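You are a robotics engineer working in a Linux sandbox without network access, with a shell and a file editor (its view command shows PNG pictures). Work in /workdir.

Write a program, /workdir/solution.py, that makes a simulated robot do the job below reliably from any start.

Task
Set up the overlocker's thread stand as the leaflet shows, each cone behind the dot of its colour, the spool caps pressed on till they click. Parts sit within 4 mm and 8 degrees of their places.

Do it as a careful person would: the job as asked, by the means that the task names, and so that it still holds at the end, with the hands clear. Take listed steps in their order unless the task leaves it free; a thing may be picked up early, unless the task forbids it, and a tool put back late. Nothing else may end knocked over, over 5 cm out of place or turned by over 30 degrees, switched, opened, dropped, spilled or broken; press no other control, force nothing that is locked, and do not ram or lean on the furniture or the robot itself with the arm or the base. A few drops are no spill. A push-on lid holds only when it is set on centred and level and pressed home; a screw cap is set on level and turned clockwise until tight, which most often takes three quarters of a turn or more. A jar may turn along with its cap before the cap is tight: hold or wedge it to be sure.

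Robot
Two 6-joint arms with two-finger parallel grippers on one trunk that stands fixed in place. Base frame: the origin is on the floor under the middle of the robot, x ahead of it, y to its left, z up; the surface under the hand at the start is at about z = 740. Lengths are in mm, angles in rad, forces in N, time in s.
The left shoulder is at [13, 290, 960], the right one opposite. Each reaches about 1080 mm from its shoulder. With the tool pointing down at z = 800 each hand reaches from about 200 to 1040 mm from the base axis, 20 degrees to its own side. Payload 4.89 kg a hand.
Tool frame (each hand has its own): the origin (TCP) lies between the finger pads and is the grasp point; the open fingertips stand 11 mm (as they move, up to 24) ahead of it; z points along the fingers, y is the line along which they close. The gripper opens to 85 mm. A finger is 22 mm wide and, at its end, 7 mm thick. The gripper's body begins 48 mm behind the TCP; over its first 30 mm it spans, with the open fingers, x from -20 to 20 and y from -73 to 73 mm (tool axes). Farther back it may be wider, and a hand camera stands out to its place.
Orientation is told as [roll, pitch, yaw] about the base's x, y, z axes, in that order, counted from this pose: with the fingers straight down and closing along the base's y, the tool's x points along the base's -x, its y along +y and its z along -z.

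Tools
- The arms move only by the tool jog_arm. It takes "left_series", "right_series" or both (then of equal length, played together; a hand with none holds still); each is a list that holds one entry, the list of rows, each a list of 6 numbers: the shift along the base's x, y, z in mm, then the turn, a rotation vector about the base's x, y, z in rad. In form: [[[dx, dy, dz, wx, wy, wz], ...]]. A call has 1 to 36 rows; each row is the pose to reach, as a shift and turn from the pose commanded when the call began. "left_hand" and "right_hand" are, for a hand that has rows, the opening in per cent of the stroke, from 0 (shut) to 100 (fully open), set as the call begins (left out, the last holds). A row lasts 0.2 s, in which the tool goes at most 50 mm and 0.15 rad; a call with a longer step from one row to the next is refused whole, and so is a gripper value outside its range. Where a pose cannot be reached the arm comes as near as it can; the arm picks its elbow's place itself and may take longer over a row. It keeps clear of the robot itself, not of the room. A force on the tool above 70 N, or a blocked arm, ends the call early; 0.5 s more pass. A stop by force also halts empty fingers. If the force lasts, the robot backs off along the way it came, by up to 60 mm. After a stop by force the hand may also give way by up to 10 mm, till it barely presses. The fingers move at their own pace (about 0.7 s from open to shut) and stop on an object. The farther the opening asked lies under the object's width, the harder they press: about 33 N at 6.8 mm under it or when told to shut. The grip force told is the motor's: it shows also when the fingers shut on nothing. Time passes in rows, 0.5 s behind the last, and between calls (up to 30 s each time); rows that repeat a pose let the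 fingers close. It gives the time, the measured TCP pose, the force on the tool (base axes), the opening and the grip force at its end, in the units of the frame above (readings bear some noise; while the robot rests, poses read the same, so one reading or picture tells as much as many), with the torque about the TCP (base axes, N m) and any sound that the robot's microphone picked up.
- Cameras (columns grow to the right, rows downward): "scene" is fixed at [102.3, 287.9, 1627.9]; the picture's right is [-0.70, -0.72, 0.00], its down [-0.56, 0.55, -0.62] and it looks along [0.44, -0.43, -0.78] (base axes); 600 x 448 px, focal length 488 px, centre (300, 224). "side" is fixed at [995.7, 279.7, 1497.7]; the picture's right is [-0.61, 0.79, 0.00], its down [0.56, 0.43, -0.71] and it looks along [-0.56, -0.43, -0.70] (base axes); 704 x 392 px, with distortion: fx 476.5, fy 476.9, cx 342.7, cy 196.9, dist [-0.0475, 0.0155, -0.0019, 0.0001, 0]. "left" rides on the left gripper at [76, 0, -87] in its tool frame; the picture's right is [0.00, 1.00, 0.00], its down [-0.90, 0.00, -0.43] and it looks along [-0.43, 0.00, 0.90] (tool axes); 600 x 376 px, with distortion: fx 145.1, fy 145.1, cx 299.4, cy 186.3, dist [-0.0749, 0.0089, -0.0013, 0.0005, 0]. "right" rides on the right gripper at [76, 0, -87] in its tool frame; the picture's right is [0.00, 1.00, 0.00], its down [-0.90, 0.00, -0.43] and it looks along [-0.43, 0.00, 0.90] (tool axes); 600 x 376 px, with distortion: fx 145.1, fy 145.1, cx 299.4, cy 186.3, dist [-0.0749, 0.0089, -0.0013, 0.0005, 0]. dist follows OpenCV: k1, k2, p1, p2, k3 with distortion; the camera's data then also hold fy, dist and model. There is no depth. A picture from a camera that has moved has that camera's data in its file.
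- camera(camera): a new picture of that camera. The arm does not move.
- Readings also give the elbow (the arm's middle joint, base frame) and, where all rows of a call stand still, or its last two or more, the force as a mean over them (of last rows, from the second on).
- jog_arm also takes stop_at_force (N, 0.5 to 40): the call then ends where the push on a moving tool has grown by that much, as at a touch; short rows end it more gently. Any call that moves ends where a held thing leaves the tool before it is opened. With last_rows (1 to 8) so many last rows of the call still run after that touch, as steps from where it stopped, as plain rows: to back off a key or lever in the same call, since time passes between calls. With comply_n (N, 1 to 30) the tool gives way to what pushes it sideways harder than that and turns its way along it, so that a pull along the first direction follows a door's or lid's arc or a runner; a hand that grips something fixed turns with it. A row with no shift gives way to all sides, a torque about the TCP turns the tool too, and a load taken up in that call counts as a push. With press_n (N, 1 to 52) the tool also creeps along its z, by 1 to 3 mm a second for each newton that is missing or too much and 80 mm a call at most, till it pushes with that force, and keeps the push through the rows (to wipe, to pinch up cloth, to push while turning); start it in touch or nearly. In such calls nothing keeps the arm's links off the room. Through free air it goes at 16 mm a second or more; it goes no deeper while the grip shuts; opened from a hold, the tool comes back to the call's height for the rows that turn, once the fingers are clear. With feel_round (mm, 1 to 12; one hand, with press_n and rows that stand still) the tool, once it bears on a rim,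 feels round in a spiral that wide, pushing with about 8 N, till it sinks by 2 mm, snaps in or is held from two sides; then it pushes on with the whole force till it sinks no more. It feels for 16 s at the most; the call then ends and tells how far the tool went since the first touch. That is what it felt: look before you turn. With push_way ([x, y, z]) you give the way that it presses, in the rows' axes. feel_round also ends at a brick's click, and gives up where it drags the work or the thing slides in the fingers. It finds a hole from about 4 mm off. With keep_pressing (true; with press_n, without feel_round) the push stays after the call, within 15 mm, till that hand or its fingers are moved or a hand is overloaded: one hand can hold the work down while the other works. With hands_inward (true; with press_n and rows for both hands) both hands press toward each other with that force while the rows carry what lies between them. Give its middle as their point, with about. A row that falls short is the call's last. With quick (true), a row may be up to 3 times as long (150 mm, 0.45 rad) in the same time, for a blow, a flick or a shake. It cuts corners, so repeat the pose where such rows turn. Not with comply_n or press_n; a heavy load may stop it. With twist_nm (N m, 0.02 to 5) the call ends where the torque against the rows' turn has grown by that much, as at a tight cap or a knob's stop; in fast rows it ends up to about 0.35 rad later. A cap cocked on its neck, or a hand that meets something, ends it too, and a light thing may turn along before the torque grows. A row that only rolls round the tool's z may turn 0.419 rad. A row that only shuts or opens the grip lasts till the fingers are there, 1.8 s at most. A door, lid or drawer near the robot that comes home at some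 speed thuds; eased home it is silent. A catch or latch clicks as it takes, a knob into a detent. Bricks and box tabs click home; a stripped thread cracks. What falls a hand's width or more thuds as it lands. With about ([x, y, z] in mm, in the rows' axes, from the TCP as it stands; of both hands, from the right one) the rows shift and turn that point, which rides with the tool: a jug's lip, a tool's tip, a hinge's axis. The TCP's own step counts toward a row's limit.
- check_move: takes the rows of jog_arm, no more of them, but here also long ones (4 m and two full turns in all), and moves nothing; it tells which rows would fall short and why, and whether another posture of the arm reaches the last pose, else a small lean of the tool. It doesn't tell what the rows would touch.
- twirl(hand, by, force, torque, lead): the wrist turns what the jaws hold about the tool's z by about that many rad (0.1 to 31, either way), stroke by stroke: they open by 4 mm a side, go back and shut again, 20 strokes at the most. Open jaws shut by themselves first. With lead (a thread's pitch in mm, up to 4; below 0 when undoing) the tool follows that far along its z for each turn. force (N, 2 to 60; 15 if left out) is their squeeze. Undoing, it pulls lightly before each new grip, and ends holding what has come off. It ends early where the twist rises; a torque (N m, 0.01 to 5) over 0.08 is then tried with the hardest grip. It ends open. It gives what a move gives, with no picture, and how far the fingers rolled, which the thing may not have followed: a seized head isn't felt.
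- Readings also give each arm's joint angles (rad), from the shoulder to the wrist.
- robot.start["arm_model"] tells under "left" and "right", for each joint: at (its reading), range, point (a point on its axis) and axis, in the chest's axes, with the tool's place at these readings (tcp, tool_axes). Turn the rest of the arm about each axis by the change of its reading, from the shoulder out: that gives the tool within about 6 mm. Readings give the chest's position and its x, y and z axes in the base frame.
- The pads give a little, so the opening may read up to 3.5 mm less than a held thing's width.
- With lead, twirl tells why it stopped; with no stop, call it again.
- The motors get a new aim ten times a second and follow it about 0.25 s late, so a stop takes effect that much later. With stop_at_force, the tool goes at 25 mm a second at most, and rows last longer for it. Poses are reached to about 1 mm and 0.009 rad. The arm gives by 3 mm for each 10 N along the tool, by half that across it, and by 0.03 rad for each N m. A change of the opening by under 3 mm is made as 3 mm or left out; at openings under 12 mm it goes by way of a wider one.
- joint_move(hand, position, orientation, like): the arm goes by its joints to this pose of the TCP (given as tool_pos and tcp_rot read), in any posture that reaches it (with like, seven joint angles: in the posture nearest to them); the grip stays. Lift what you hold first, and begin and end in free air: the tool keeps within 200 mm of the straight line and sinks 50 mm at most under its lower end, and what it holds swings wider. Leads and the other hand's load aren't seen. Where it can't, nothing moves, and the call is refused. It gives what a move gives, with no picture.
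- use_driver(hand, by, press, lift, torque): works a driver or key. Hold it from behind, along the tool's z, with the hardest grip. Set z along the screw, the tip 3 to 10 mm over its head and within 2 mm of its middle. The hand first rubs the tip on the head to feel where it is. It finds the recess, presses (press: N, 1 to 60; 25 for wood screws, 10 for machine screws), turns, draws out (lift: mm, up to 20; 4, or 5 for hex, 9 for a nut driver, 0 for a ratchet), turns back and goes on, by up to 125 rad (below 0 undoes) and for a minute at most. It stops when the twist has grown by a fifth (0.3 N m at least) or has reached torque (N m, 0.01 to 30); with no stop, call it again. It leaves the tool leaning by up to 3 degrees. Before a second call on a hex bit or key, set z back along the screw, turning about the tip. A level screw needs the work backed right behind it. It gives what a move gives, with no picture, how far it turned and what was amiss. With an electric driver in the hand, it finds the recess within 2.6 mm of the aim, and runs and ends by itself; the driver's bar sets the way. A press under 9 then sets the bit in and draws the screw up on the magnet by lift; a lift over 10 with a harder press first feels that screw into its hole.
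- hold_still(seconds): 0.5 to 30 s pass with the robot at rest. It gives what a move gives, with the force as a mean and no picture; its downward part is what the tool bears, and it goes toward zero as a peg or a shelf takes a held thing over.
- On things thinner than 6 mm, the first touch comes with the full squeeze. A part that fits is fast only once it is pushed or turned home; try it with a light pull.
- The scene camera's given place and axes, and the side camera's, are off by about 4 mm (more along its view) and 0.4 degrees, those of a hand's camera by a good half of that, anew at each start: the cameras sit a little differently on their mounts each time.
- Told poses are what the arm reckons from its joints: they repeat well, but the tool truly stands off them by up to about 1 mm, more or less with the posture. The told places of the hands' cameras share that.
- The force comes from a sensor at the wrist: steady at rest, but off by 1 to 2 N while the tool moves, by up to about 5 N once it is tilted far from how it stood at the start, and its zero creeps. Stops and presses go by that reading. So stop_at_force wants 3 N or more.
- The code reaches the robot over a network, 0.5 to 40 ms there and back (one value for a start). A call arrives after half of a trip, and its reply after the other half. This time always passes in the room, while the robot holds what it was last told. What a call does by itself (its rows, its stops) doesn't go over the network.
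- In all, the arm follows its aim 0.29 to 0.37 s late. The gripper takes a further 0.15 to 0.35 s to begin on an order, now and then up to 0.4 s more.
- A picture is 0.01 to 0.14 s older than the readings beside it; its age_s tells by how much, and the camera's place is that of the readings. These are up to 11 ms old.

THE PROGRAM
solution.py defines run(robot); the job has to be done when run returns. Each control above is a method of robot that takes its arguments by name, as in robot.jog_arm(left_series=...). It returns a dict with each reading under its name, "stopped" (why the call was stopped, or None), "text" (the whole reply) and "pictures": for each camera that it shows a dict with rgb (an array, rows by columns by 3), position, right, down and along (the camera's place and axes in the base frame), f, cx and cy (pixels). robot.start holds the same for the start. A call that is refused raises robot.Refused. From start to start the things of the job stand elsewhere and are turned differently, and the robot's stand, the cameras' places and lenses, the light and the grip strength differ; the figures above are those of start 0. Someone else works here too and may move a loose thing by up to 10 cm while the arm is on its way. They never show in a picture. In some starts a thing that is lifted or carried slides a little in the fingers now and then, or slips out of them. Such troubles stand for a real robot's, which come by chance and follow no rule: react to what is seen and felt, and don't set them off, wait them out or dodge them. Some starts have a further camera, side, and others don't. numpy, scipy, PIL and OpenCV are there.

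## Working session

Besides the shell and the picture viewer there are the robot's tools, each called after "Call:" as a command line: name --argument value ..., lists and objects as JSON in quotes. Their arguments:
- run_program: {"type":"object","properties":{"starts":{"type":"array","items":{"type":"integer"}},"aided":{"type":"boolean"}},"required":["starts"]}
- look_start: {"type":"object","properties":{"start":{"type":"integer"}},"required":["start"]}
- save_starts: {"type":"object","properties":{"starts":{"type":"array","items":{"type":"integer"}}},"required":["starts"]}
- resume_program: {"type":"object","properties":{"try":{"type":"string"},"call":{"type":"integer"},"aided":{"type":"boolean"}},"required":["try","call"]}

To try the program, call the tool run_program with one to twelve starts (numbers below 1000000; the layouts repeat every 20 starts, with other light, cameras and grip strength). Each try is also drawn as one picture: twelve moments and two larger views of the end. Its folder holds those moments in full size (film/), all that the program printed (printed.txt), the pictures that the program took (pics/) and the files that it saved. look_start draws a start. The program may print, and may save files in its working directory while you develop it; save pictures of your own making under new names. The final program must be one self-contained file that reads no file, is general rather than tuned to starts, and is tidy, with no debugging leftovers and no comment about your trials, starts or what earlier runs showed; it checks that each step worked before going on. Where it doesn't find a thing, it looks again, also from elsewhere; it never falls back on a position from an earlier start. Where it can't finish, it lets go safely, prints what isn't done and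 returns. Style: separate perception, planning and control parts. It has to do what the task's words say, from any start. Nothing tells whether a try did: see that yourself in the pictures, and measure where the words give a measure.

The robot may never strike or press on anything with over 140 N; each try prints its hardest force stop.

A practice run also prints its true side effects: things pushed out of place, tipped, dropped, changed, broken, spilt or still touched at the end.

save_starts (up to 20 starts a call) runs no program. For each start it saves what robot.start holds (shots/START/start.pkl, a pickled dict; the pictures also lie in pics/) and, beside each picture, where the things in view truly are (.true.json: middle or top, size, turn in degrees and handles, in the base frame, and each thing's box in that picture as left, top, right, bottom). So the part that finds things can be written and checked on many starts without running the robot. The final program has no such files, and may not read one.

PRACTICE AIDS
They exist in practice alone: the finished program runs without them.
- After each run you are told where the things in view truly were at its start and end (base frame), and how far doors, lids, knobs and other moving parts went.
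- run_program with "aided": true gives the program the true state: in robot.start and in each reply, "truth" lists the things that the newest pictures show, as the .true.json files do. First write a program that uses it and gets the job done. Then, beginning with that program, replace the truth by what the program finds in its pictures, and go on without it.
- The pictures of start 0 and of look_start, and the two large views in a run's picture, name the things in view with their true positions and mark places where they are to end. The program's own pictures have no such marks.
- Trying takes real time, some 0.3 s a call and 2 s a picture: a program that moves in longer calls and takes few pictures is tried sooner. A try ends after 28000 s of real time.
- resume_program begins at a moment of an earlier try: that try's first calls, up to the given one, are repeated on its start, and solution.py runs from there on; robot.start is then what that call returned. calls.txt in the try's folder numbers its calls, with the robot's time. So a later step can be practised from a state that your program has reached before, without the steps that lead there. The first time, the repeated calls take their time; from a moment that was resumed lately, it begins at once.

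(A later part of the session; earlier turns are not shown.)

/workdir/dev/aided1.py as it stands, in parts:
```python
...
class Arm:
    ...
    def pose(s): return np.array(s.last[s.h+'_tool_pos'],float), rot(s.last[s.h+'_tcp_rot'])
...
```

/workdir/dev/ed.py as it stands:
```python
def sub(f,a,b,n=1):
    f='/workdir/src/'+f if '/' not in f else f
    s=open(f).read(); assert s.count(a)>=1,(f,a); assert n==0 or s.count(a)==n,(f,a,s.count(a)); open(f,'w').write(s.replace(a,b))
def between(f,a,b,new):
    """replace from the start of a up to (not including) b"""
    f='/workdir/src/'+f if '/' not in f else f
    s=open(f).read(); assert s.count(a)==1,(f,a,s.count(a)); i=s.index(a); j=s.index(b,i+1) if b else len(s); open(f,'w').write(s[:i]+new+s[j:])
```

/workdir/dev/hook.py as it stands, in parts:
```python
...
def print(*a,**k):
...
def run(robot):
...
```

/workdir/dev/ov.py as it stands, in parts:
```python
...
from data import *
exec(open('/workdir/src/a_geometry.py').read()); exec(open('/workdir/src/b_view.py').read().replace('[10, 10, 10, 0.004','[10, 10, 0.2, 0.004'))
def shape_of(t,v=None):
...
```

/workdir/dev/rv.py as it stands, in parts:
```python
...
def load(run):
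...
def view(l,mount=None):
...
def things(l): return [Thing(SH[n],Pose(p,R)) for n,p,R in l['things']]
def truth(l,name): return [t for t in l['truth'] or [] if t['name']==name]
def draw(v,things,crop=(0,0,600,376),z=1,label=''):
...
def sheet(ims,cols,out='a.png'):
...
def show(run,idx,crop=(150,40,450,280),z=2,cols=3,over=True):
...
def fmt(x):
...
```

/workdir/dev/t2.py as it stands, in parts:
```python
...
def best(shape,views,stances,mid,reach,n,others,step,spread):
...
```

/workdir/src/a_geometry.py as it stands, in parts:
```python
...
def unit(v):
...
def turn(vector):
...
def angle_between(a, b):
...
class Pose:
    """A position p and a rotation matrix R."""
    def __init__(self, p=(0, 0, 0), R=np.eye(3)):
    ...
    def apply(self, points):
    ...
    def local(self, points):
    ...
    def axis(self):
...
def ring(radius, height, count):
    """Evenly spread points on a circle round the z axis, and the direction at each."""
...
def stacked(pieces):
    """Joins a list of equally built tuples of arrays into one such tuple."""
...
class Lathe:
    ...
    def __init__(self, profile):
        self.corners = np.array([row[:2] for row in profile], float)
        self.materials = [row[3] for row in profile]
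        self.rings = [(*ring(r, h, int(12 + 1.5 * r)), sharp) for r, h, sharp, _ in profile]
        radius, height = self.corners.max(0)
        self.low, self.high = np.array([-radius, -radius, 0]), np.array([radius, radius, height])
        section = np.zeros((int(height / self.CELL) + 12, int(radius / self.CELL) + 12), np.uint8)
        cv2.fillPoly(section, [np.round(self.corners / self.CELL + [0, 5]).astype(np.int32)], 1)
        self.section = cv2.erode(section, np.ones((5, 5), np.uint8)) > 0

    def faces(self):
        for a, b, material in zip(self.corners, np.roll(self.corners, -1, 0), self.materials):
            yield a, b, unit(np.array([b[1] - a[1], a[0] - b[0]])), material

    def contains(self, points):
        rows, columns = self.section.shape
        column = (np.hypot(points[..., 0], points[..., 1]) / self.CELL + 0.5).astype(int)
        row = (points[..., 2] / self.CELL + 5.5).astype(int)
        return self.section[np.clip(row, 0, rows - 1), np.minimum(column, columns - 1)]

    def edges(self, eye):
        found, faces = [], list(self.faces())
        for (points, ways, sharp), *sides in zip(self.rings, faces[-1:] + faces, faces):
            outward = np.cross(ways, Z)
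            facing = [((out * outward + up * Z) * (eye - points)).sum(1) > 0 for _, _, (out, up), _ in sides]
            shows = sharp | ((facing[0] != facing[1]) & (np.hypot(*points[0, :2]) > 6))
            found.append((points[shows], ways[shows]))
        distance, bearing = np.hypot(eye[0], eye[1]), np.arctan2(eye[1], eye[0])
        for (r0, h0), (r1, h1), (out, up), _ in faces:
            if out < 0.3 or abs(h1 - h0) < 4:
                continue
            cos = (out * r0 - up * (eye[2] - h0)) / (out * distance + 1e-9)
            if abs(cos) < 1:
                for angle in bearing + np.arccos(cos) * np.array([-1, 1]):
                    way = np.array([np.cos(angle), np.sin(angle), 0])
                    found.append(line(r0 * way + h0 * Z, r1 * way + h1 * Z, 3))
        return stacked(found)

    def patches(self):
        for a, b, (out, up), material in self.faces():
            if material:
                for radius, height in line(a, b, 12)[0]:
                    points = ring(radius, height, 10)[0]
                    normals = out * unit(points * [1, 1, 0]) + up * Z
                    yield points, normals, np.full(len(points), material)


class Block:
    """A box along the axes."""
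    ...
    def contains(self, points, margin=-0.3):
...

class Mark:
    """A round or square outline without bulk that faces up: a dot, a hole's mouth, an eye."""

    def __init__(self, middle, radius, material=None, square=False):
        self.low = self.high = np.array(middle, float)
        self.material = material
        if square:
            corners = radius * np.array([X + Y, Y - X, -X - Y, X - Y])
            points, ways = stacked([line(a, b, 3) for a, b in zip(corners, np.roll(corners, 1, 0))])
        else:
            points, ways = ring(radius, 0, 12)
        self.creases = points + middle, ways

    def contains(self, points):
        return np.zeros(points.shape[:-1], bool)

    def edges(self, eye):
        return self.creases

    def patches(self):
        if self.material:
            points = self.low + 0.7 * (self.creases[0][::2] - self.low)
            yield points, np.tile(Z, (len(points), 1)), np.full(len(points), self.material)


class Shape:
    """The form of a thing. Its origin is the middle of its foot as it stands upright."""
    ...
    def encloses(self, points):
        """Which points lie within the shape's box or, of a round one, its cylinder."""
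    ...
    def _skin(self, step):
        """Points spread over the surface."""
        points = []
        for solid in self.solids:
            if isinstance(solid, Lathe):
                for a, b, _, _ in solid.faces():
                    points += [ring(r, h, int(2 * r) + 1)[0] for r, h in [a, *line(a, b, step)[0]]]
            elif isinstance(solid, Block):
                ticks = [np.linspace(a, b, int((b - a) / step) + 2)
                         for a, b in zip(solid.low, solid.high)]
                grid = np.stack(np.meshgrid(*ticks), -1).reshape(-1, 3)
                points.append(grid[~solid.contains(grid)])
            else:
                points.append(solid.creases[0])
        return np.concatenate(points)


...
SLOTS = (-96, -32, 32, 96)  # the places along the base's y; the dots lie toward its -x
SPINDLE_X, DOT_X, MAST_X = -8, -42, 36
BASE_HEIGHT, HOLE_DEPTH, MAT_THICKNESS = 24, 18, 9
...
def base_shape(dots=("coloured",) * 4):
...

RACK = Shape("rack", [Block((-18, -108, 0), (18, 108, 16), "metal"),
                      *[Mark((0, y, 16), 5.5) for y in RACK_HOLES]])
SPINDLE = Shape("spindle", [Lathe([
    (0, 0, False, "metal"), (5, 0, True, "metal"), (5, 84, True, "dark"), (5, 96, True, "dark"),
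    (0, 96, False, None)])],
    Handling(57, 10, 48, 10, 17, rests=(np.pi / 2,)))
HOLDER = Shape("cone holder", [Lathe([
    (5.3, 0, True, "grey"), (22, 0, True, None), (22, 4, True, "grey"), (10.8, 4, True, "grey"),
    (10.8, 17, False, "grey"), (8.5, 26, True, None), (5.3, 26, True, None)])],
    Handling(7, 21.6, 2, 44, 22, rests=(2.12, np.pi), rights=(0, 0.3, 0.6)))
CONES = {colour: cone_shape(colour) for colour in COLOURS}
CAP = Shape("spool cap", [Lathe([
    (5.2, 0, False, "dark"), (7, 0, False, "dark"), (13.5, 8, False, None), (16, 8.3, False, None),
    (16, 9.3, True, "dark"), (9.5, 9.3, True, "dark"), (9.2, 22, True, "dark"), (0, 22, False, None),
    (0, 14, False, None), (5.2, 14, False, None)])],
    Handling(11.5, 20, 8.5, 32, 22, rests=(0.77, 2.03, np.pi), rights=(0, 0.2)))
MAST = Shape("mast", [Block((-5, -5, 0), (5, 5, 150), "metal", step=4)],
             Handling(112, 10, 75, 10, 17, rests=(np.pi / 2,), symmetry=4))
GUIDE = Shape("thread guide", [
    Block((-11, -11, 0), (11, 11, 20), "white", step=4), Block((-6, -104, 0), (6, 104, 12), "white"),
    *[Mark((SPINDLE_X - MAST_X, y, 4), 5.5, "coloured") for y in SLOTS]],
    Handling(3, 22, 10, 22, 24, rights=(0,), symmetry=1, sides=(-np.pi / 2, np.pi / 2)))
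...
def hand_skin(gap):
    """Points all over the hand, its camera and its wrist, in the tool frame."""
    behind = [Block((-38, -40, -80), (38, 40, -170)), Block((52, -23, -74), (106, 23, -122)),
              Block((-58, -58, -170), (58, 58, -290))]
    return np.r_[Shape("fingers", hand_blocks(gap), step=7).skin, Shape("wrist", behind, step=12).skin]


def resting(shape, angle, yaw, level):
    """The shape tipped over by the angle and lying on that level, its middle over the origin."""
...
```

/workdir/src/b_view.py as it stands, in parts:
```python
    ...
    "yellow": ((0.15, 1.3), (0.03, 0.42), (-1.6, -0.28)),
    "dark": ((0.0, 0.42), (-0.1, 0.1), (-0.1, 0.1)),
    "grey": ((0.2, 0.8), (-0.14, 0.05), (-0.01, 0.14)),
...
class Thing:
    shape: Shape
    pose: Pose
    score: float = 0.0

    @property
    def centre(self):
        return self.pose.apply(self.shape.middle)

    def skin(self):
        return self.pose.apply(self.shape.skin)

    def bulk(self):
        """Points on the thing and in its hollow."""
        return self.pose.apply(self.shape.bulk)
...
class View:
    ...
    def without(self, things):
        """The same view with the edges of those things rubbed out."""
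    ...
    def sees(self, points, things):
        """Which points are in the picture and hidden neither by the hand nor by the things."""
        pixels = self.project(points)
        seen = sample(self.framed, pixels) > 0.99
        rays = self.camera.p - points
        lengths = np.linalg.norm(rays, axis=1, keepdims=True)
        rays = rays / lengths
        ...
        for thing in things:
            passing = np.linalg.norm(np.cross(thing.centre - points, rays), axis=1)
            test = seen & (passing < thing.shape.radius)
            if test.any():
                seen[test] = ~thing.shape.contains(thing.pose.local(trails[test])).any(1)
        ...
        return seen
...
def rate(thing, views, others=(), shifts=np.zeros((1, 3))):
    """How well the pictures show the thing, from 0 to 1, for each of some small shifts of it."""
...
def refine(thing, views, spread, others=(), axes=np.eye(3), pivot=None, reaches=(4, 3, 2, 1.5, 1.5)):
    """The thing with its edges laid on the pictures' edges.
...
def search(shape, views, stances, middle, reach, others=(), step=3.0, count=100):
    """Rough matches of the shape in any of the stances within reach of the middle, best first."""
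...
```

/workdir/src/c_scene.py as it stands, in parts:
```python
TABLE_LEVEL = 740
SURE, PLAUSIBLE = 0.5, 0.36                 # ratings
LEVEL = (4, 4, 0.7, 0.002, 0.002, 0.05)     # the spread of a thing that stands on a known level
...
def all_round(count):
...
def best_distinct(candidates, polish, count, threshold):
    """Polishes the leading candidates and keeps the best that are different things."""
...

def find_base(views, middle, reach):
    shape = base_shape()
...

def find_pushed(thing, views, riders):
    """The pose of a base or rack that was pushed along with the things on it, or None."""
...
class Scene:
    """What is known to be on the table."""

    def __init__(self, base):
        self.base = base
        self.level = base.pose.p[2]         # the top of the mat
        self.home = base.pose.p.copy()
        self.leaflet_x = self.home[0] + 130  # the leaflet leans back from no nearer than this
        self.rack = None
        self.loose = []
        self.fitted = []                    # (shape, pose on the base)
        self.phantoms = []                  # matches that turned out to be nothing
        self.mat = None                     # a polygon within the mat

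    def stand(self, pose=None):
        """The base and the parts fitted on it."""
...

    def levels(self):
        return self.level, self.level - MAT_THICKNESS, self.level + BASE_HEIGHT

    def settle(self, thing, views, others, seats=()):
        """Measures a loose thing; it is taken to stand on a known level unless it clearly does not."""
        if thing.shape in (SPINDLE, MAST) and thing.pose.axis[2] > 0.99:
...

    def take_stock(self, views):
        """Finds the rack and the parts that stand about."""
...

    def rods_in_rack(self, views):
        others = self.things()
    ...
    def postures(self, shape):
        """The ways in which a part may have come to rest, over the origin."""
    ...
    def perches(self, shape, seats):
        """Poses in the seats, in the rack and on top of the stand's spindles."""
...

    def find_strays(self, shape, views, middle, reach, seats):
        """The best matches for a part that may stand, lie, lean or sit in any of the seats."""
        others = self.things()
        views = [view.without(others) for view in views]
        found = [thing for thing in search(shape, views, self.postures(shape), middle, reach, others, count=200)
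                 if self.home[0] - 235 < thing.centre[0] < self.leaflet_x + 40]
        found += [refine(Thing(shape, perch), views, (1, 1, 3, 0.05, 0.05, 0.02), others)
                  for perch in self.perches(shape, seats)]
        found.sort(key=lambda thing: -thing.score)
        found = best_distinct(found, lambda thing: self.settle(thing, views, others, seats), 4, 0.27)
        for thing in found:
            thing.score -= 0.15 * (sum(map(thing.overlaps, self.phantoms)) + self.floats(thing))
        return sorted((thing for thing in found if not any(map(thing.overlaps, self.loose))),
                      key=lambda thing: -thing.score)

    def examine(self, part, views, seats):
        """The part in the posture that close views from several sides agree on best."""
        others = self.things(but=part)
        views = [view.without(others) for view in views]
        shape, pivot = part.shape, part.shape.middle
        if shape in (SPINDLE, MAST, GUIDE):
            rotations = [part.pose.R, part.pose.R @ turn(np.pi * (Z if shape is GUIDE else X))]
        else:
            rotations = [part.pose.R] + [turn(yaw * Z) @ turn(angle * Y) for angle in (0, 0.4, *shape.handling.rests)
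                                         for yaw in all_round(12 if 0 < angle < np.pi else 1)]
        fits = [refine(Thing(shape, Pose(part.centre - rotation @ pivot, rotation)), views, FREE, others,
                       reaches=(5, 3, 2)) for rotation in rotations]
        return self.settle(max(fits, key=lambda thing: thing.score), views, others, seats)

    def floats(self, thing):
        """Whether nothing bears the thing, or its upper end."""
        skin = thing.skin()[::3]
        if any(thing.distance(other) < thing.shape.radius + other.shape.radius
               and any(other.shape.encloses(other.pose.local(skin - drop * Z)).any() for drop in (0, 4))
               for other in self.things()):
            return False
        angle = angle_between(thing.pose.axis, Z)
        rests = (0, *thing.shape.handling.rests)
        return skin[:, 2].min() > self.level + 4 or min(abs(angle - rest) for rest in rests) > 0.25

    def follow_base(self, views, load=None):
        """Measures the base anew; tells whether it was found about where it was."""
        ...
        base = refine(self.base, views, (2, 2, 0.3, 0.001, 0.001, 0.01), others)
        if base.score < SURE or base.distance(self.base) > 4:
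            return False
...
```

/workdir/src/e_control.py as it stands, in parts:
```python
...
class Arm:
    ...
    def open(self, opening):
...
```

```bash
cd /workdir && cp -r src /tmp/src_bak_013 && cat > /tmp/e1.py <<'E'
exec(open('dev/ed.py').read())
# geometry
sub('a_geometry.py','RACK = Shape("rack"','MAT = Shape("mat", [Block((-160, -400, 0), (160, 400, MAT_THICKNESS), "brown")], step=20)\nRACK = Shape("rack"')
sub('a_geometry.py','''    *[Mark((SPINDLE_X - MAST_X, y, 4), 5.5, "coloured") for y in SLOTS]],''','''    *[Block((-38, y - 1, 3), (-6, y + 1, 5)) for y in SLOTS],
    *[Mark((SPINDLE_X - MAST_X, y, 4), 5.5, "coloured") for y in SLOTS]],''')
sub('a_geometry.py','Block((-38, -40, -80), (38, 40, -170))','Block((-42, -42, -76), (42, 42, -170))')
sub('b_view.py','''    "dark": (''','''    "brown": ((0.15, 0.8), (0.11, 0.27), (-0.22, -0.04)),
    "dark": (''')
sub('b_view.py','''    score: float = 0.0

    @property''','''    score: float = 0.0
    setbacks: tuple = ()    # for each failure to pick it up, the tool's pose then, if any

    @property''')
# scene
between('c_scene.py','def find_base(','def find_pushed(','''def find_base(view, middle, reach):
    shape = base_shape()
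    stances = [resting(shape, 0, yaw, TABLE_LEVEL + MAT_THICKNESS) for yaw in all_round(120)]
    found = best_distinct(search(shape, [view], stances, middle, reach, step=4),
                          lambda base: refine(base, [view], (5, 5, 5, 0.002, 0.002, 0.05)), 1, SURE)
    return found[0] if found else None


''')
between('c_scene.py','    def __init__(self, base):','    def stand(','''    def __init__(self, base):
        self.base, self.mat, self.rack = base, None, None
        self.level = base.pose.p[2]             # the top of the mat
        self.home = base.pose.p.copy()
        self.leaflet_x = self.home[0] + 115     # the leaflet leans back from no nearer than this
        self.loose = []
        self.fitted = []                        # (shape, pose on the base)
        self.phantoms = []                      # matches that turned out to be nothing

''')
between('c_scene.py','    def settle(','        """Measures a loose','''    def ground(self, points):
        """The height of the table, mat, rack or base under each point."""
        heights = np.full(len(points), self.level - MAT_THICKNESS)
        for thing in filter(None, (self.mat, self.rack, self.base)):
            over = np.all(np.abs(thing.pose.local(points)[:, :2]) < thing.shape.high[:2], axis=1)
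            heights[over] = thing.pose.p[2] + thing.shape.height
        return heights

    def settle(self, thing, views, others, seats=()):
''')
between('c_scene.py','    def take_stock(','    def rods_in_rack(','''    def find_standing(self, shape, views, count, yaws=(0,), levels=None, step=3.0):
        others = self.things()
        stances = [resting(shape, 0, yaw, level) for yaw in yaws for level in levels or [self.level]]
        candidates = search(shape, views, stances, self.home[:2] - [60, 0], (240, 620), others, step)
        return best_distinct(candidates, lambda thing: self.settle(thing, views, others), count, 0.42)

    def find_rack(self, views):
        """Finds the rack and the rods in it; tells whether it did."""
        self.rack, self.loose = None, []
        for self.rack in self.find_standing(RACK, views, 1, all_round(90)[:45], step=4):
            self.loose = self.rods_in_rack(views)
        return self.rack is not None

    def find_mat(self, views):
        stances = [resting(MAT, 0, yaw, self.level - MAT_THICKNESS) for yaw in np.arange(-0.3, 0.31, 0.02)]
        match = search(MAT, views, stances, self.home[:2], 150, step=5, count=12)[0]
        self.mat = refine(match, views, LEVEL, self.things())
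        self.leaflet_x = self.mat.skin()[:, 0].max() + 20

    def take_stock(self, views):
        """Finds the mat, the rack and the parts that stand about."""
        self.find_rack(views)
        for shape in CONES.values():
            self.loose += self.find_standing(shape, views, 1)
        self.loose += self.find_standing(GUIDE, views, 1, all_round(120))
        for shape in (HOLDER, CAP):
            self.loose += self.find_standing(shape, views, 4, levels=self.levels()[:2])
        self.find_mat(views)

''')
between('c_scene.py','    def find_strays(','    def follow_base(','''    def find_strays(self, shape, views, middle, reach, seats):
        """The best matches for a part that may stand, lie, lean or sit in any of the seats."""
        others = self.things()
        views = [view.without([self.mat, *others]) for view in views]
        found = search(shape, views, self.postures(shape), middle, reach, others, count=200)
        found = [thing for thing in found if -200 < self.mat.pose.local(thing.centre)[0] < 230]
        found += [refine(Thing(shape, perch), views, (1, 1, 3, 0.05, 0.05, 0.02), others)
                  for perch in self.perches(shape, seats)]
        found.sort(key=lambda thing: -thing.score)

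        def polish(thing):
            thing = self.weighed(self.settle(thing, views, others, seats), views, others)
            thing.score -= 0.15 * sum(map(thing.overlaps, self.phantoms))
            return thing

        return [thing for thing in best_distinct(found, polish, 4, 0.15)
                if not any(map(thing.overlaps, self.loose))]

    def examine(self, part, views, seats):
        """The part in the posture that close views from several sides agree on best."""
        others = self.things(but=part)
        views = [view.without([self.mat, *others]) for view in views]
        shape = part.shape
        rotations = [part.pose.R, part.pose.R @ turn(np.pi * (Z if shape is GUIDE else X))]
        if shape not in (SPINDLE, MAST, GUIDE):
            rotations += [turn(yaw * Z) @ turn(angle * Y) for angle in (0, 0.5, *shape.handling.rests)
                          for yaw in all_round(12 if 0 < angle < np.pi else 1)]
        waist = shape.handling.waist * Z
        fits = [refine(Thing(shape, Pose(part.pose.apply(waist) - rotation @ waist, rotation)),
                       views, FREE, others, reaches=(5, 3, 2)) for rotation in rotations]
        fits.sort(key=lambda thing: -thing.score)
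        return max((self.weighed(self.settle(fit, views, others, seats), views, others) for fit in fits[:8]),
                   key=lambda thing: thing.score)

    def weighed(self, thing, views, others):
        """The match, rated down if it cannot rest like that or is only a piece of a longer edge."""
        score = thing.score - 0.15 * (not self.is_borne(thing, others))
        if thing.shape in (SPINDLE, MAST) and abs(thing.pose.axis[2]) < 0.9:
            along = 0.6 * thing.shape.height * thing.pose.axis
            score -= 2 * max(0, rate(thing, views, others, np.array([along, -along])).max() - 0.6 * thing.score)
        return Thing(thing.shape, thing.pose, score)

    def is_borne(self, thing, others):
        """Whether the thing lies on the ground as it would by itself, or leans on something."""
        skin, angle = thing.skin()[::3], angle_between(thing.pose.axis, Z)
        ground = self.ground(skin)
        if angle > 0.2 and (skin[:, 2] < ground - 2.5).mean() > 0.08:
            return False
        if (skin[:, 2] - ground).min() < 3:
            rests = (0, *thing.shape.handling.rests)
            if np.ptp(ground) > 5 or min(abs(angle - rest) for rest in rests) < 0.25:
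                return True
        return any(other.shape.encloses(other.pose.local(skin - drop * Z)).any()
                   for other in others if other is not self.rack for drop in (0, 3))

''')
sub('c_scene.py','if base.score < SURE or base.distance','if base.score < PLAUSIBLE or base.distance')
E
python /tmp/e1.py && cat > /tmp/t5.py <<'E'
exec(open('dev/rv.py').read())
for r in ('013_start4','012_start0','012_start1','012_start2'):
    L=load(r)
    M={l['h']:Pose(*l['mount']) for l in L[:30]}
    V=[view(l,M[l['h']]) for l in L[2:8]]
    sc=Scene(things(L[20])[0]); t=time.time(); sc.take_stock(V); print(r,time.time()-t,fmt(sc.mat),sc.mat.pose.yaw,[ (t.shape.name[:6],round(t.score,2)) for t in sc.things()[1:]])
    print([fmt(t) for t in sc.loose if t.shape is GUIDE],truth(L[3],'thread guide'))
E
python /tmp/t5.py; grep -h "stock thread" runs/01[23]*/log.txt
```

```text
013_start4 26.31787943840027 mat@[444.9 -40.5 744.5] ax[  0   0 100] s0.67 -0.0001545741544121447 [('rack', 0.46), ('mast', 0.37), ('spindl', 0.29), ('spindl', 0.39), ('spindl', 0.43), ('spindl', 0.45), ('blue c', 0.67), ('red co', 0.62), ('green ', 0.58), ('yellow', 0.71), ('cone h', 0.67), ('cone h', 0.64), ('cone h', 0.57), ('spool ', 0.53), ('spool ', 0.52), ('spool ', 0.51), ('spool ', 0.49)]
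[] [{'name': 'thread guide', 'centre': [383.0, -33.0, 759.0], 'size': [208.0, 61.0, 20.0], 'yaw': -98.0, 'tilt': 0, 'foot_top_z': [749.0, 769.0]}]
012_start0 23.565613508224487 mat@[ 494.9 -139.3  743.7] ax[  0   0 100] s0.90 -0.0018127480303322255 [('rack', 0.63), ('mast', 0.56), ('spindl', 0.38), ('spindl', 0.45), ('spindl', 0.48), ('spindl', 0.49), ('blue c', 0.67), ('red co', 0.71), ('green ', 0.64), ('yellow', 0.77), ('thread', 0.52), ('cone h', 0.71), ('cone h', 0.67), ('cone h', 0.62), ('cone h', 0.54), ('spool ', 0.56), ('spool ', 0.55), ('spool ', 0.54), ('spool ', 0.54)]
['thread guide@[ 420.  -139.7  757.7] ax[  0   0 100] s0.52'] [{'name': 'thread guide', 'centre': [401.0, -140.0, 759.0], 'size': [208.0, 61.0, 20.0], 'yaw': -90.0, 'tilt': 0, 'foot_top_z': [749.0, 769.0]}]
012_start1 25.38102912902832 mat@[393.1 -91.  745.8] ax[  0   0 100] s0.84 -0.003929048132560908 [('rack', 0.63), ('mast', 0.58), ('spindl', 0.5), ('spindl', 0.5), ('spindl', 0.51), ('spindl', 0.49), ('blue c', 0.7), ('red co', 0.73), ('green ', 0.66), ('yellow', 0.75), ('thread', 0.43), ('cone h', 0.59), ('cone h', 0.58), ('cone h', 0.57), ('cone h', 0.56), ('spool ', 0.6), ('spool ', 0.58), ('spool ', 0.57), ('spool ', 0.56)]
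['thread guide@[320.4 -90.1 759.2] ax[  0   0 100] s0.43'] [{'name': 'thread guide', 'centre': [301.0, -90.0, 759.0], 'size': [208.0, 61.0, 20.0], 'yaw': -90.0, 'tilt': 0, 'foot_top_z': [749.0, 769.0]}]
012_start2 25.445177793502808 mat@[ 394.6 -140.1  744. ] ax[  0   0 100] s0.92 0.0017349829247523233 [('rack', 0.63), ('mast', 0.51), ('spindl', 0.44), ('spindl', 0.43), ('spindl', 0.44), ('spindl', 0.52), ('blue c', 0.77), ('red co', 0.75), ('green ', 0.72), ('yellow', 0.82), ('thread', 0.56), ('cone h', 0.7), ('cone h', 0.66), ('cone h', 0.66), ('cone h', 0.58), ('spool ', 0.61), ('spool ', 0.58), ('spool ', 0.58), ('spool ', 0.57)]
['thread guide@[ 319.2 -139.5  758.3] ax[  0   0 100] s0.56'] [{'name': 'thread guide', 'centre': [301.0, -140.0, 759.0], 'size': [208.0, 61.0, 20.0], 'yaw': -90.0, 'tilt': 0, 'foot_top_z': [749.0, 769.0]}]
33.0   stock thread guide@[ 420.2 -140.1  757.9] ax[  0   0 100] s0.59 (err [ 0.2 -0.  -1.1] tilt 0)
103.0   stock thread guide@[ 420.5 -139.3  758. ] ax[  0   0 100] s0.60 (err [ 0.5  0.7 -1. ] tilt 0)
103.3   stock thread guide@[320.6 -90.3 759.3] ax[  0   0 100] s0.67 (err [ 0.6 -0.4  0.3] tilt 0)
36.0   stock thread guide@[ 317.7 -138.7  756.6] ax[  0   0 100] s0.62 (err [-2.3  1.3 -2.4] tilt 0)
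105.8   stock thread guide@[ 319.1 -139.3  759.1] ax[  0   0 100] s0.65 (err [-0.9  0.6  0.1] tilt 0)
33.0   stock thread guide@[421.  -40.4 757.2] ax[  0   0 100] s0.57 (err [ 1.  -0.3 -1.8] tilt 0)
103.5   stock thread guide@[421.2 -39.7 758.9] ax[  0   0 100] s0.66 (err [ 1.2  0.3 -0.1] tilt 0)
32.1   stock thread guide@[399.  -39.3 761.4] ax[  0   0 100] s0.60 (err [-2.8 -3.8  2.4] tilt 0)
101.8   stock thread guide@[401.2 -36.7 759.2] ax[  0   0 100] s0.64 (err [-0.6 -1.3  0.2] tilt 0)
```

```bash
cd /workdir && cat > /tmp/e2.py <<'E'
exec(open('dev/ed.py').read())
sub('a_geometry.py','*[Block((-38, y - 1, 3)','*[Wire((-38, y - 1, 3)')
sub('a_geometry.py','class Mark:','''class Wire(Block):
    """A box that takes up room but is too thin to show."""

    def edges(self, eye):
        return np.zeros((0, 3)), np.zeros((0, 3))


class Mark:''')
sub('c_scene.py','''    def find_standing(self, shape, views, count, yaws=(0,), levels=None, step=3.0):''','''    def find_standing(self, shape, views, count, yaws=(0,), levels=None, step=3.0):
        """Up to so many things of that shape that stand upright and are not known yet."""''')
sub('c_scene.py','''        return best_distinct(candidates, lambda thing: self.settle(thing, views, others), count, 0.42)''','''        return best_distinct(candidates, lambda thing: self.settle(thing, views, others), count,
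                             0.42 if shape.round else PLAUSIBLE)''')
sub('c_scene.py','for yaw in np.arange(-0.3, 0.31, 0.02)]','for yaw in np.arange(-0.2, 0.21, 0.02)]')
sub('c_scene.py','self.home[:2], 150, step=5, count=12)[0]','self.home[:2], 150, step=6, count=6)[0]')
E
python /tmp/e2.py; cat > /tmp/t5.py <<'E'
exec(open('dev/rv.py').read())
import cProfile,pstats
for r in ('013_start4',):
    L=load(r)
    M={l['h']:Pose(*l['mount']) for l in L[:30]}
    V=[view(l,M[l['h']]) for l in L[2:8]]
    sc=Scene(things(L[20])[0]); t=time.time(); cProfile.run('sc.take_stock(V)','/tmp/p'); print(r,time.time()-t,fmt(sc.mat),sc.mat.pose.yaw,[ (t.shape.name[:6],round(t.score,2)) for t in sc.things()[1:]])
    pstats.Stats('/tmp/p').sort_stats('cumtime').print_stats(22)
    sheet([draw(v,sc.things()+[sc.mat]) for v in V],3)
E
python /tmp/t5.py | cut -c1-170
```

```text
013_start4 31.85519027709961 mat@[441.5 -37.6 743.9] ax[  0   1 100] s0.70 0.008528454564882796 [('rack', 0.46), ('mast', 0.37), ('spindl', 0.29), ('spindl', 0.39), ('spi
Sun Dec 27 01:22:28 2026    /tmp/p

         28707759 function calls (28420774 primitive calls) in 31.854 seconds

   Ordered by: cumulative time
   List reduced from 243 to 22 due to restriction <22>

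   ncalls  tottime  percall  cumtime  percall filename:lineno(function)
        1    0.000    0.000   31.854   31.854 {built-in method builtins.exec}
        1    0.000    0.000   31.854   31.854 <string>:1(<module>)
        1    0.001    0.001   31.854   31.854 /workdir/src/c_scene.py:121(take_stock)
        8    0.000    0.000   30.911    3.864 /workdir/src/c_scene.py:100(find_standing)
     9366    0.170    0.000   21.398    0.002 /workdir/src/b_view.py:164(outline)
      928    0.335    0.000   18.876    0.020 /workdir/src/b_view.py:201(rate)
    14934    4.038    0.000   18.532    0.001 /workdir/src/b_view.py:142(sees)
        9    0.010    0.001   17.712    1.968 /workdir/src/b_view.py:327(search)
      163    0.026    0.000   14.119    0.087 /workdir/src/b_view.py:243(refine)
662189/375620    0.194    0.000   13.627    0.000 {built-in method builtins.sorted}
        8    0.000    0.000   13.519    1.690 /workdir/src/c_scene.py:13(best_distinct)
       76    0.000    0.000   13.514    0.178 /workdir/src/c_scene.py:105(<lambda>)
       76    0.001    0.000   13.514    0.178 /workdir/src/c_scene.py:88(settle)
     9560    0.045    0.000    6.133    0.001 /workdir/src/a_geometry.py:261(edges)
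     7064    1.750    0.000    6.029    0.001 /workdir/src/a_geometry.py:144(edges)
    17805    2.264    0.000    4.688    0.000 /workdir/src/a_geometry.py:248(contains)
     5568    0.075    0.000    4.339    0.001 /workdir/src/b_view.py:173(faces)
    52978    2.173    0.000    3.218    0.000 /workdir/src/b_view.py:131(project)
   736948    3.192    0.000    3.192    0.000 {method 'reduce' of 'numpy.ufunc' objects}
    49180    0.245    0.000    2.992    0.000 /workdir/src/b_view.py:65(sample)
```

View /workdir/pics/a.png

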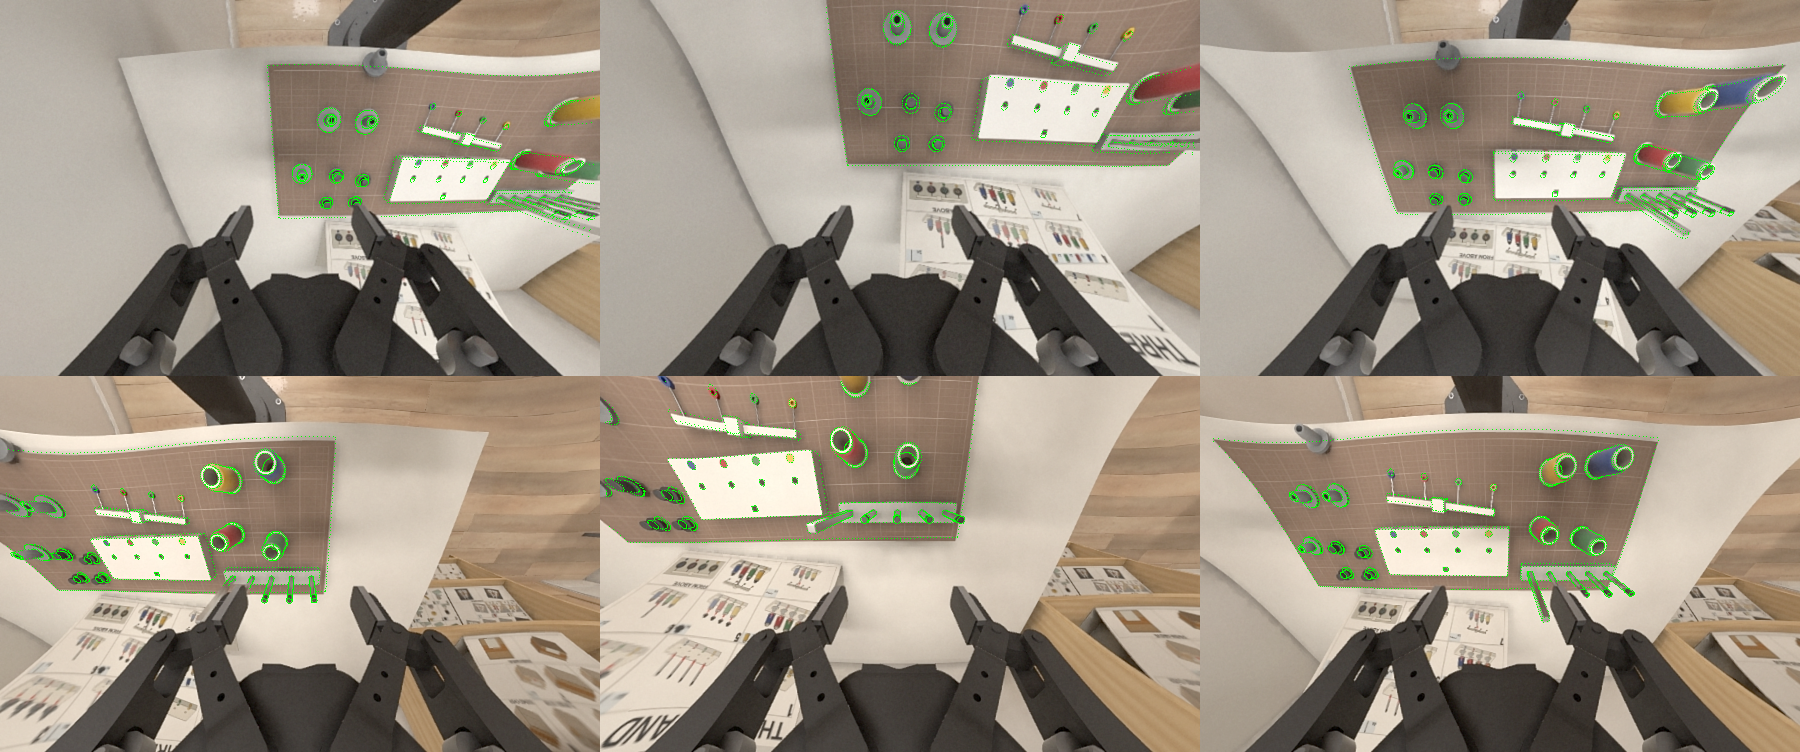

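```bash
cd /workdir && cat > /tmp/e3.py <<'E'
exec(open('dev/ed.py').read())
sub('b_view.py','''            passing = np.linalg.norm(np.cross(thing.centre - points, rays), axis=1)
            test = seen & (passing < thing.shape.radius)
''','''            offsets = thing.centre - points
            along = np.maximum(np.einsum("ij,ij->i", offsets, rays), 0)
            test = seen & (np.einsum("ij,ij->i", offsets, offsets) - along ** 2 < thing.shape.radius ** 2)
''')
sub('a_geometry.py','''        found, faces = [], list(self.faces())
        for (points, ways, sharp), *sides in zip(self.rings, faces[-1:] + faces, faces):
            outward = np.cross(ways, Z)
            facing = [((out * outward + up * Z) * (eye - points)).sum(1) > 0 for _, _, (out, up), _ in sides]
            shows = sharp | ((facing[0] != facing[1]) & (np.hypot(*points[0, :2]) > 6))
            found.append((points[shows], ways[shows]))
        distance, bearing = np.hypot(eye[0], eye[1]), np.arctan2(eye[1], eye[0])
        for (r0, h0), (r1, h1), (out, up), _ in faces:''','''        points, ways, sharp, normals = self.rings
        facing = (normals * (eye - points)[:, None]).sum(2) > 0
        shows = sharp | ((facing[:, 0] != facing[:, 1]) & (np.hypot(points[:, 0], points[:, 1]) > 6))
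        found = [(points[shows], ways[shows])]
        distance, bearing = np.hypot(eye[0], eye[1]), np.arctan2(eye[1], eye[0])
        for (r0, h0), (r1, h1), (out, up), _ in self.faces:''')
between('a_geometry.py','''        self.corners = np.array([row[:2]''','''        self.low, self.high = np.array([-radius''','''        corners = np.array([row[:2] for row in profile], float)
        self.faces = [(a, b, unit(np.array([b[1] - a[1], a[0] - b[0]])), row[3])
                      for a, b, row in zip(corners, np.roll(corners, -1, 0), profile)]
        self.rings = stacked([self._ring(row, self.faces[i - 1], self.faces[i]) for i, row in enumerate(profile)])
        radius, height = corners.max(0)
''')
sub('a_geometry.py','np.round(self.corners / self.CELL','np.round(corners / self.CELL')
between('a_geometry.py','    def faces(self):','    def contains(','''    @staticmethod
    def _ring(corner, *faces):
        """A corner's points, their directions, its sharpness and the normals of the faces that meet there."""
        radius, height, sharp, _ = corner
        points, ways = ring(radius, height, int(12 + 1.5 * radius))
        normals = [out * np.cross(ways, Z) + up * Z for _, _, (out, up), _ in faces]
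        return points, ways, np.full(len(points), sharp), np.stack(normals, 1)

''')
sub('a_geometry.py','in self.faces():','in self.faces:')
sub('a_geometry.py','in solid.faces():','in solid.faces:')
between('c_scene.py','    def find_standing(','    def rods_in_rack(','''    def find(self, shape, views, stances, count, step=3.0):
        """Up to so many things of that shape that are not known yet."""
        others = self.things()
        candidates = search(shape, views, stances, self.home[:2] - [60, 0], (240, 620), others, step)
        return best_distinct(candidates, lambda thing: self.settle(thing, views, others), count,
                             0.42 if shape.round else PLAUSIBLE)

    def standing(self, shape, yaws=(0,)):
        return [resting(shape, 0, yaw, self.level) for yaw in yaws]

    def find_rack(self, views):
        """Finds the rack and the rods in it; tells whether it did."""
        self.rack, self.loose = None, []
        for self.rack in self.find(RACK, views, self.standing(RACK, all_round(90)[:45]), 1, step=4):
            self.loose = self.rods_in_rack(views)
        return self.rack is not None

    def find_mat(self, views):
        stances = [resting(MAT, 0, yaw, self.table) for yaw in np.arange(-0.2, 0.21, 0.02)]
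        fits = [refine(match, views, (4, 4, 0.1, 0.0002, 0.0002, 0.02), self.things())
                for match in search(MAT, views, stances, self.home[:2], 150, step=4, count=6)]
        self.mat = max(fits, key=lambda mat: mat.score)
        self.leaflet_x = self.mat.skin()[:, 0].max() + 20

    def take_stock(self, views):
        """Finds the rack, the parts that stand about and the mat; some may be half off its edge."""
        self.find_rack(views)
        for shape in CONES.values():
            self.loose += self.find(shape, views, self.standing(shape), 1)
        self.loose += self.find(GUIDE, views, self.standing(GUIDE, all_round(120)), 1)
        for shape in (HOLDER, CAP):
            astride = [resting(shape, 0.33, yaw, self.table) for yaw in all_round(4)]
            beside = resting(shape, 0, 0, self.table)
            self.loose += self.find(shape, views, [*self.standing(shape), *astride, beside], 4)
        self.find_mat(views)

''')
sub('c_scene.py','''    def levels(self):
        return self.level, self.level - MAT_THICKNESS, self.level + BASE_HEIGHT
''','''    @property
    def table(self):
        return self.level - MAT_THICKNESS

    def levels(self):
        return self.level, self.table, self.level + BASE_HEIGHT
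''')
sub('c_scene.py','np.full(len(points), self.level - MAT_THICKNESS)','np.full(len(points), self.table)')
E
python /tmp/e3.py; cat > /tmp/t5.py <<'E'
exec(open('dev/rv.py').read())
for r in ('013_start4','012_start0','012_start1','012_start2'):
    L=load(r)
    M={l['h']:Pose(*l['mount']) for l in L[:30]}
    V=[view(l,M[l['h']]) for l in L[2:8]]
    sc=Scene(things(L[20])[0]); t=time.time(); sc.take_stock(V); print(r,time.time()-t,fmt(sc.mat),sc.mat.pose.yaw,[ (t.shape.name[:6],round(t.score,2)) for t in sc.things()[1:]])
    print([fmt(t) for t in sc.loose if t.shape is HOLDER])
E
python /tmp/t5.py
```

```text
013_start4 20.396445274353027 mat@[443.  -41.3 744.8] ax[  0   0 100] s0.73 0.004889174242983713 [('rack', 0.46), ('mast', 0.37), ('spindl', 0.29), ('spindl', 0.39), ('spindl', 0.43), ('spindl', 0.45), ('blue c', 0.67), ('red co', 0.62), ('green ', 0.58), ('yellow', 0.71), ('thread', 0.45), ('cone h', 0.67), ('cone h', 0.64), ('cone h', 0.57), ('cone h', 0.49), ('spool ', 0.53), ('spool ', 0.52), ('spool ', 0.51), ('spool ', 0.49)]
['cone holder@[ 375.2 -253.3  762.9] ax[  0   0 100] s0.67', 'cone holder@[ 374.4 -327.   763.1] ax[  0   0 100] s0.64', 'cone holder@[ 483.2 -378.   764. ] ax[  0   0 100] s0.57', 'cone holder@[ 276.  -252.5  758.6] ax[-41  -2  91] s0.49']
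012_start0 19.422038555145264 mat@[ 494.7 -139.1  744.6] ax[  0   0 100] s0.88 -0.0026014440928780105 [('rack', 0.63), ('mast', 0.56), ('spindl', 0.38), ('spindl', 0.45), ('spindl', 0.48), ('spindl', 0.49), ('blue c', 0.67), ('red co', 0.71), ('green ', 0.64), ('yellow', 0.77), ('thread', 0.61), ('cone h', 0.71), ('cone h', 0.67), ('cone h', 0.62), ('cone h', 0.54), ('spool ', 0.56), ('spool ', 0.56), ('spool ', 0.55), ('spool ', 0.54)]
['cone holder@[ 441.1 -373.5  761.1] ax[  0   0 100] s0.71', 'cone holder@[ 447.5 -507.5  761.7] ax[  0   0 100] s0.67', 'cone holder@[ 336.7 -416.1  761.6] ax[  0   0 100] s0.62', 'cone holder@[ 635.9 -491.2  760.3] ax[  0   0 100] s0.54']
012_start1 20.180484533309937 mat@[393.6 -90.9 745.2] ax[  0   0 100] s0.85 -0.004059366352914574 [('rack', 0.63), ('mast', 0.58), ('spindl', 0.5), ('spindl', 0.5), ('spindl', 0.51), ('spindl', 0.49), ('blue c', 0.7), ('red co', 0.73), ('green ', 0.66), ('yellow', 0.75), ('thread', 0.49), ('cone h', 0.6), ('cone h', 0.58), ('cone h', 0.57), ('cone h', 0.56), ('spool ', 0.6), ('spool ', 0.58), ('spool ', 0.58), ('spool ', 0.57)]
['cone holder@[ 281.1 -303.6  763.2] ax[  0   0 100] s0.60', 'cone holder@[ 392.6 -389.5  762.7] ax[  0   0 100] s0.58', 'cone holder@[ 526.7 -468.2  761. ] ax[  0   0 100] s0.57', 'cone holder@[ 232.2 -396.8  763.2] ax[  0   0 100] s0.56']
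012_start2 18.59372353553772 mat@[ 394.6 -139.7  744.5] ax[  0   0 100] s0.91 0.002052798814532673 [('rack', 0.63), ('mast', 0.51), ('spindl', 0.44), ('spindl', 0.43), ('spindl', 0.44), ('spindl', 0.52), ('blue c', 0.77), ('red co', 0.75), ('green ', 0.72), ('yellow', 0.82), ('thread', 0.66), ('cone h', 0.7), ('cone h', 0.66), ('cone h', 0.66), ('cone h', 0.58), ('spool ', 0.61), ('spool ', 0.58), ('spool ', 0.58), ('spool ', 0.58)]
['cone holder@[ 378.  -396.   761.2] ax[  0   0 100] s0.70', 'cone holder@[ 260.3 -448.   761.3] ax[  0   0 100] s0.66', 'cone holder@[ 340.8 -497.8  761. ] ax[  0   0 100] s0.66', 'cone holder@[ 501.7 -518.2  760.7] ax[  0   0 100] s0.58']
```

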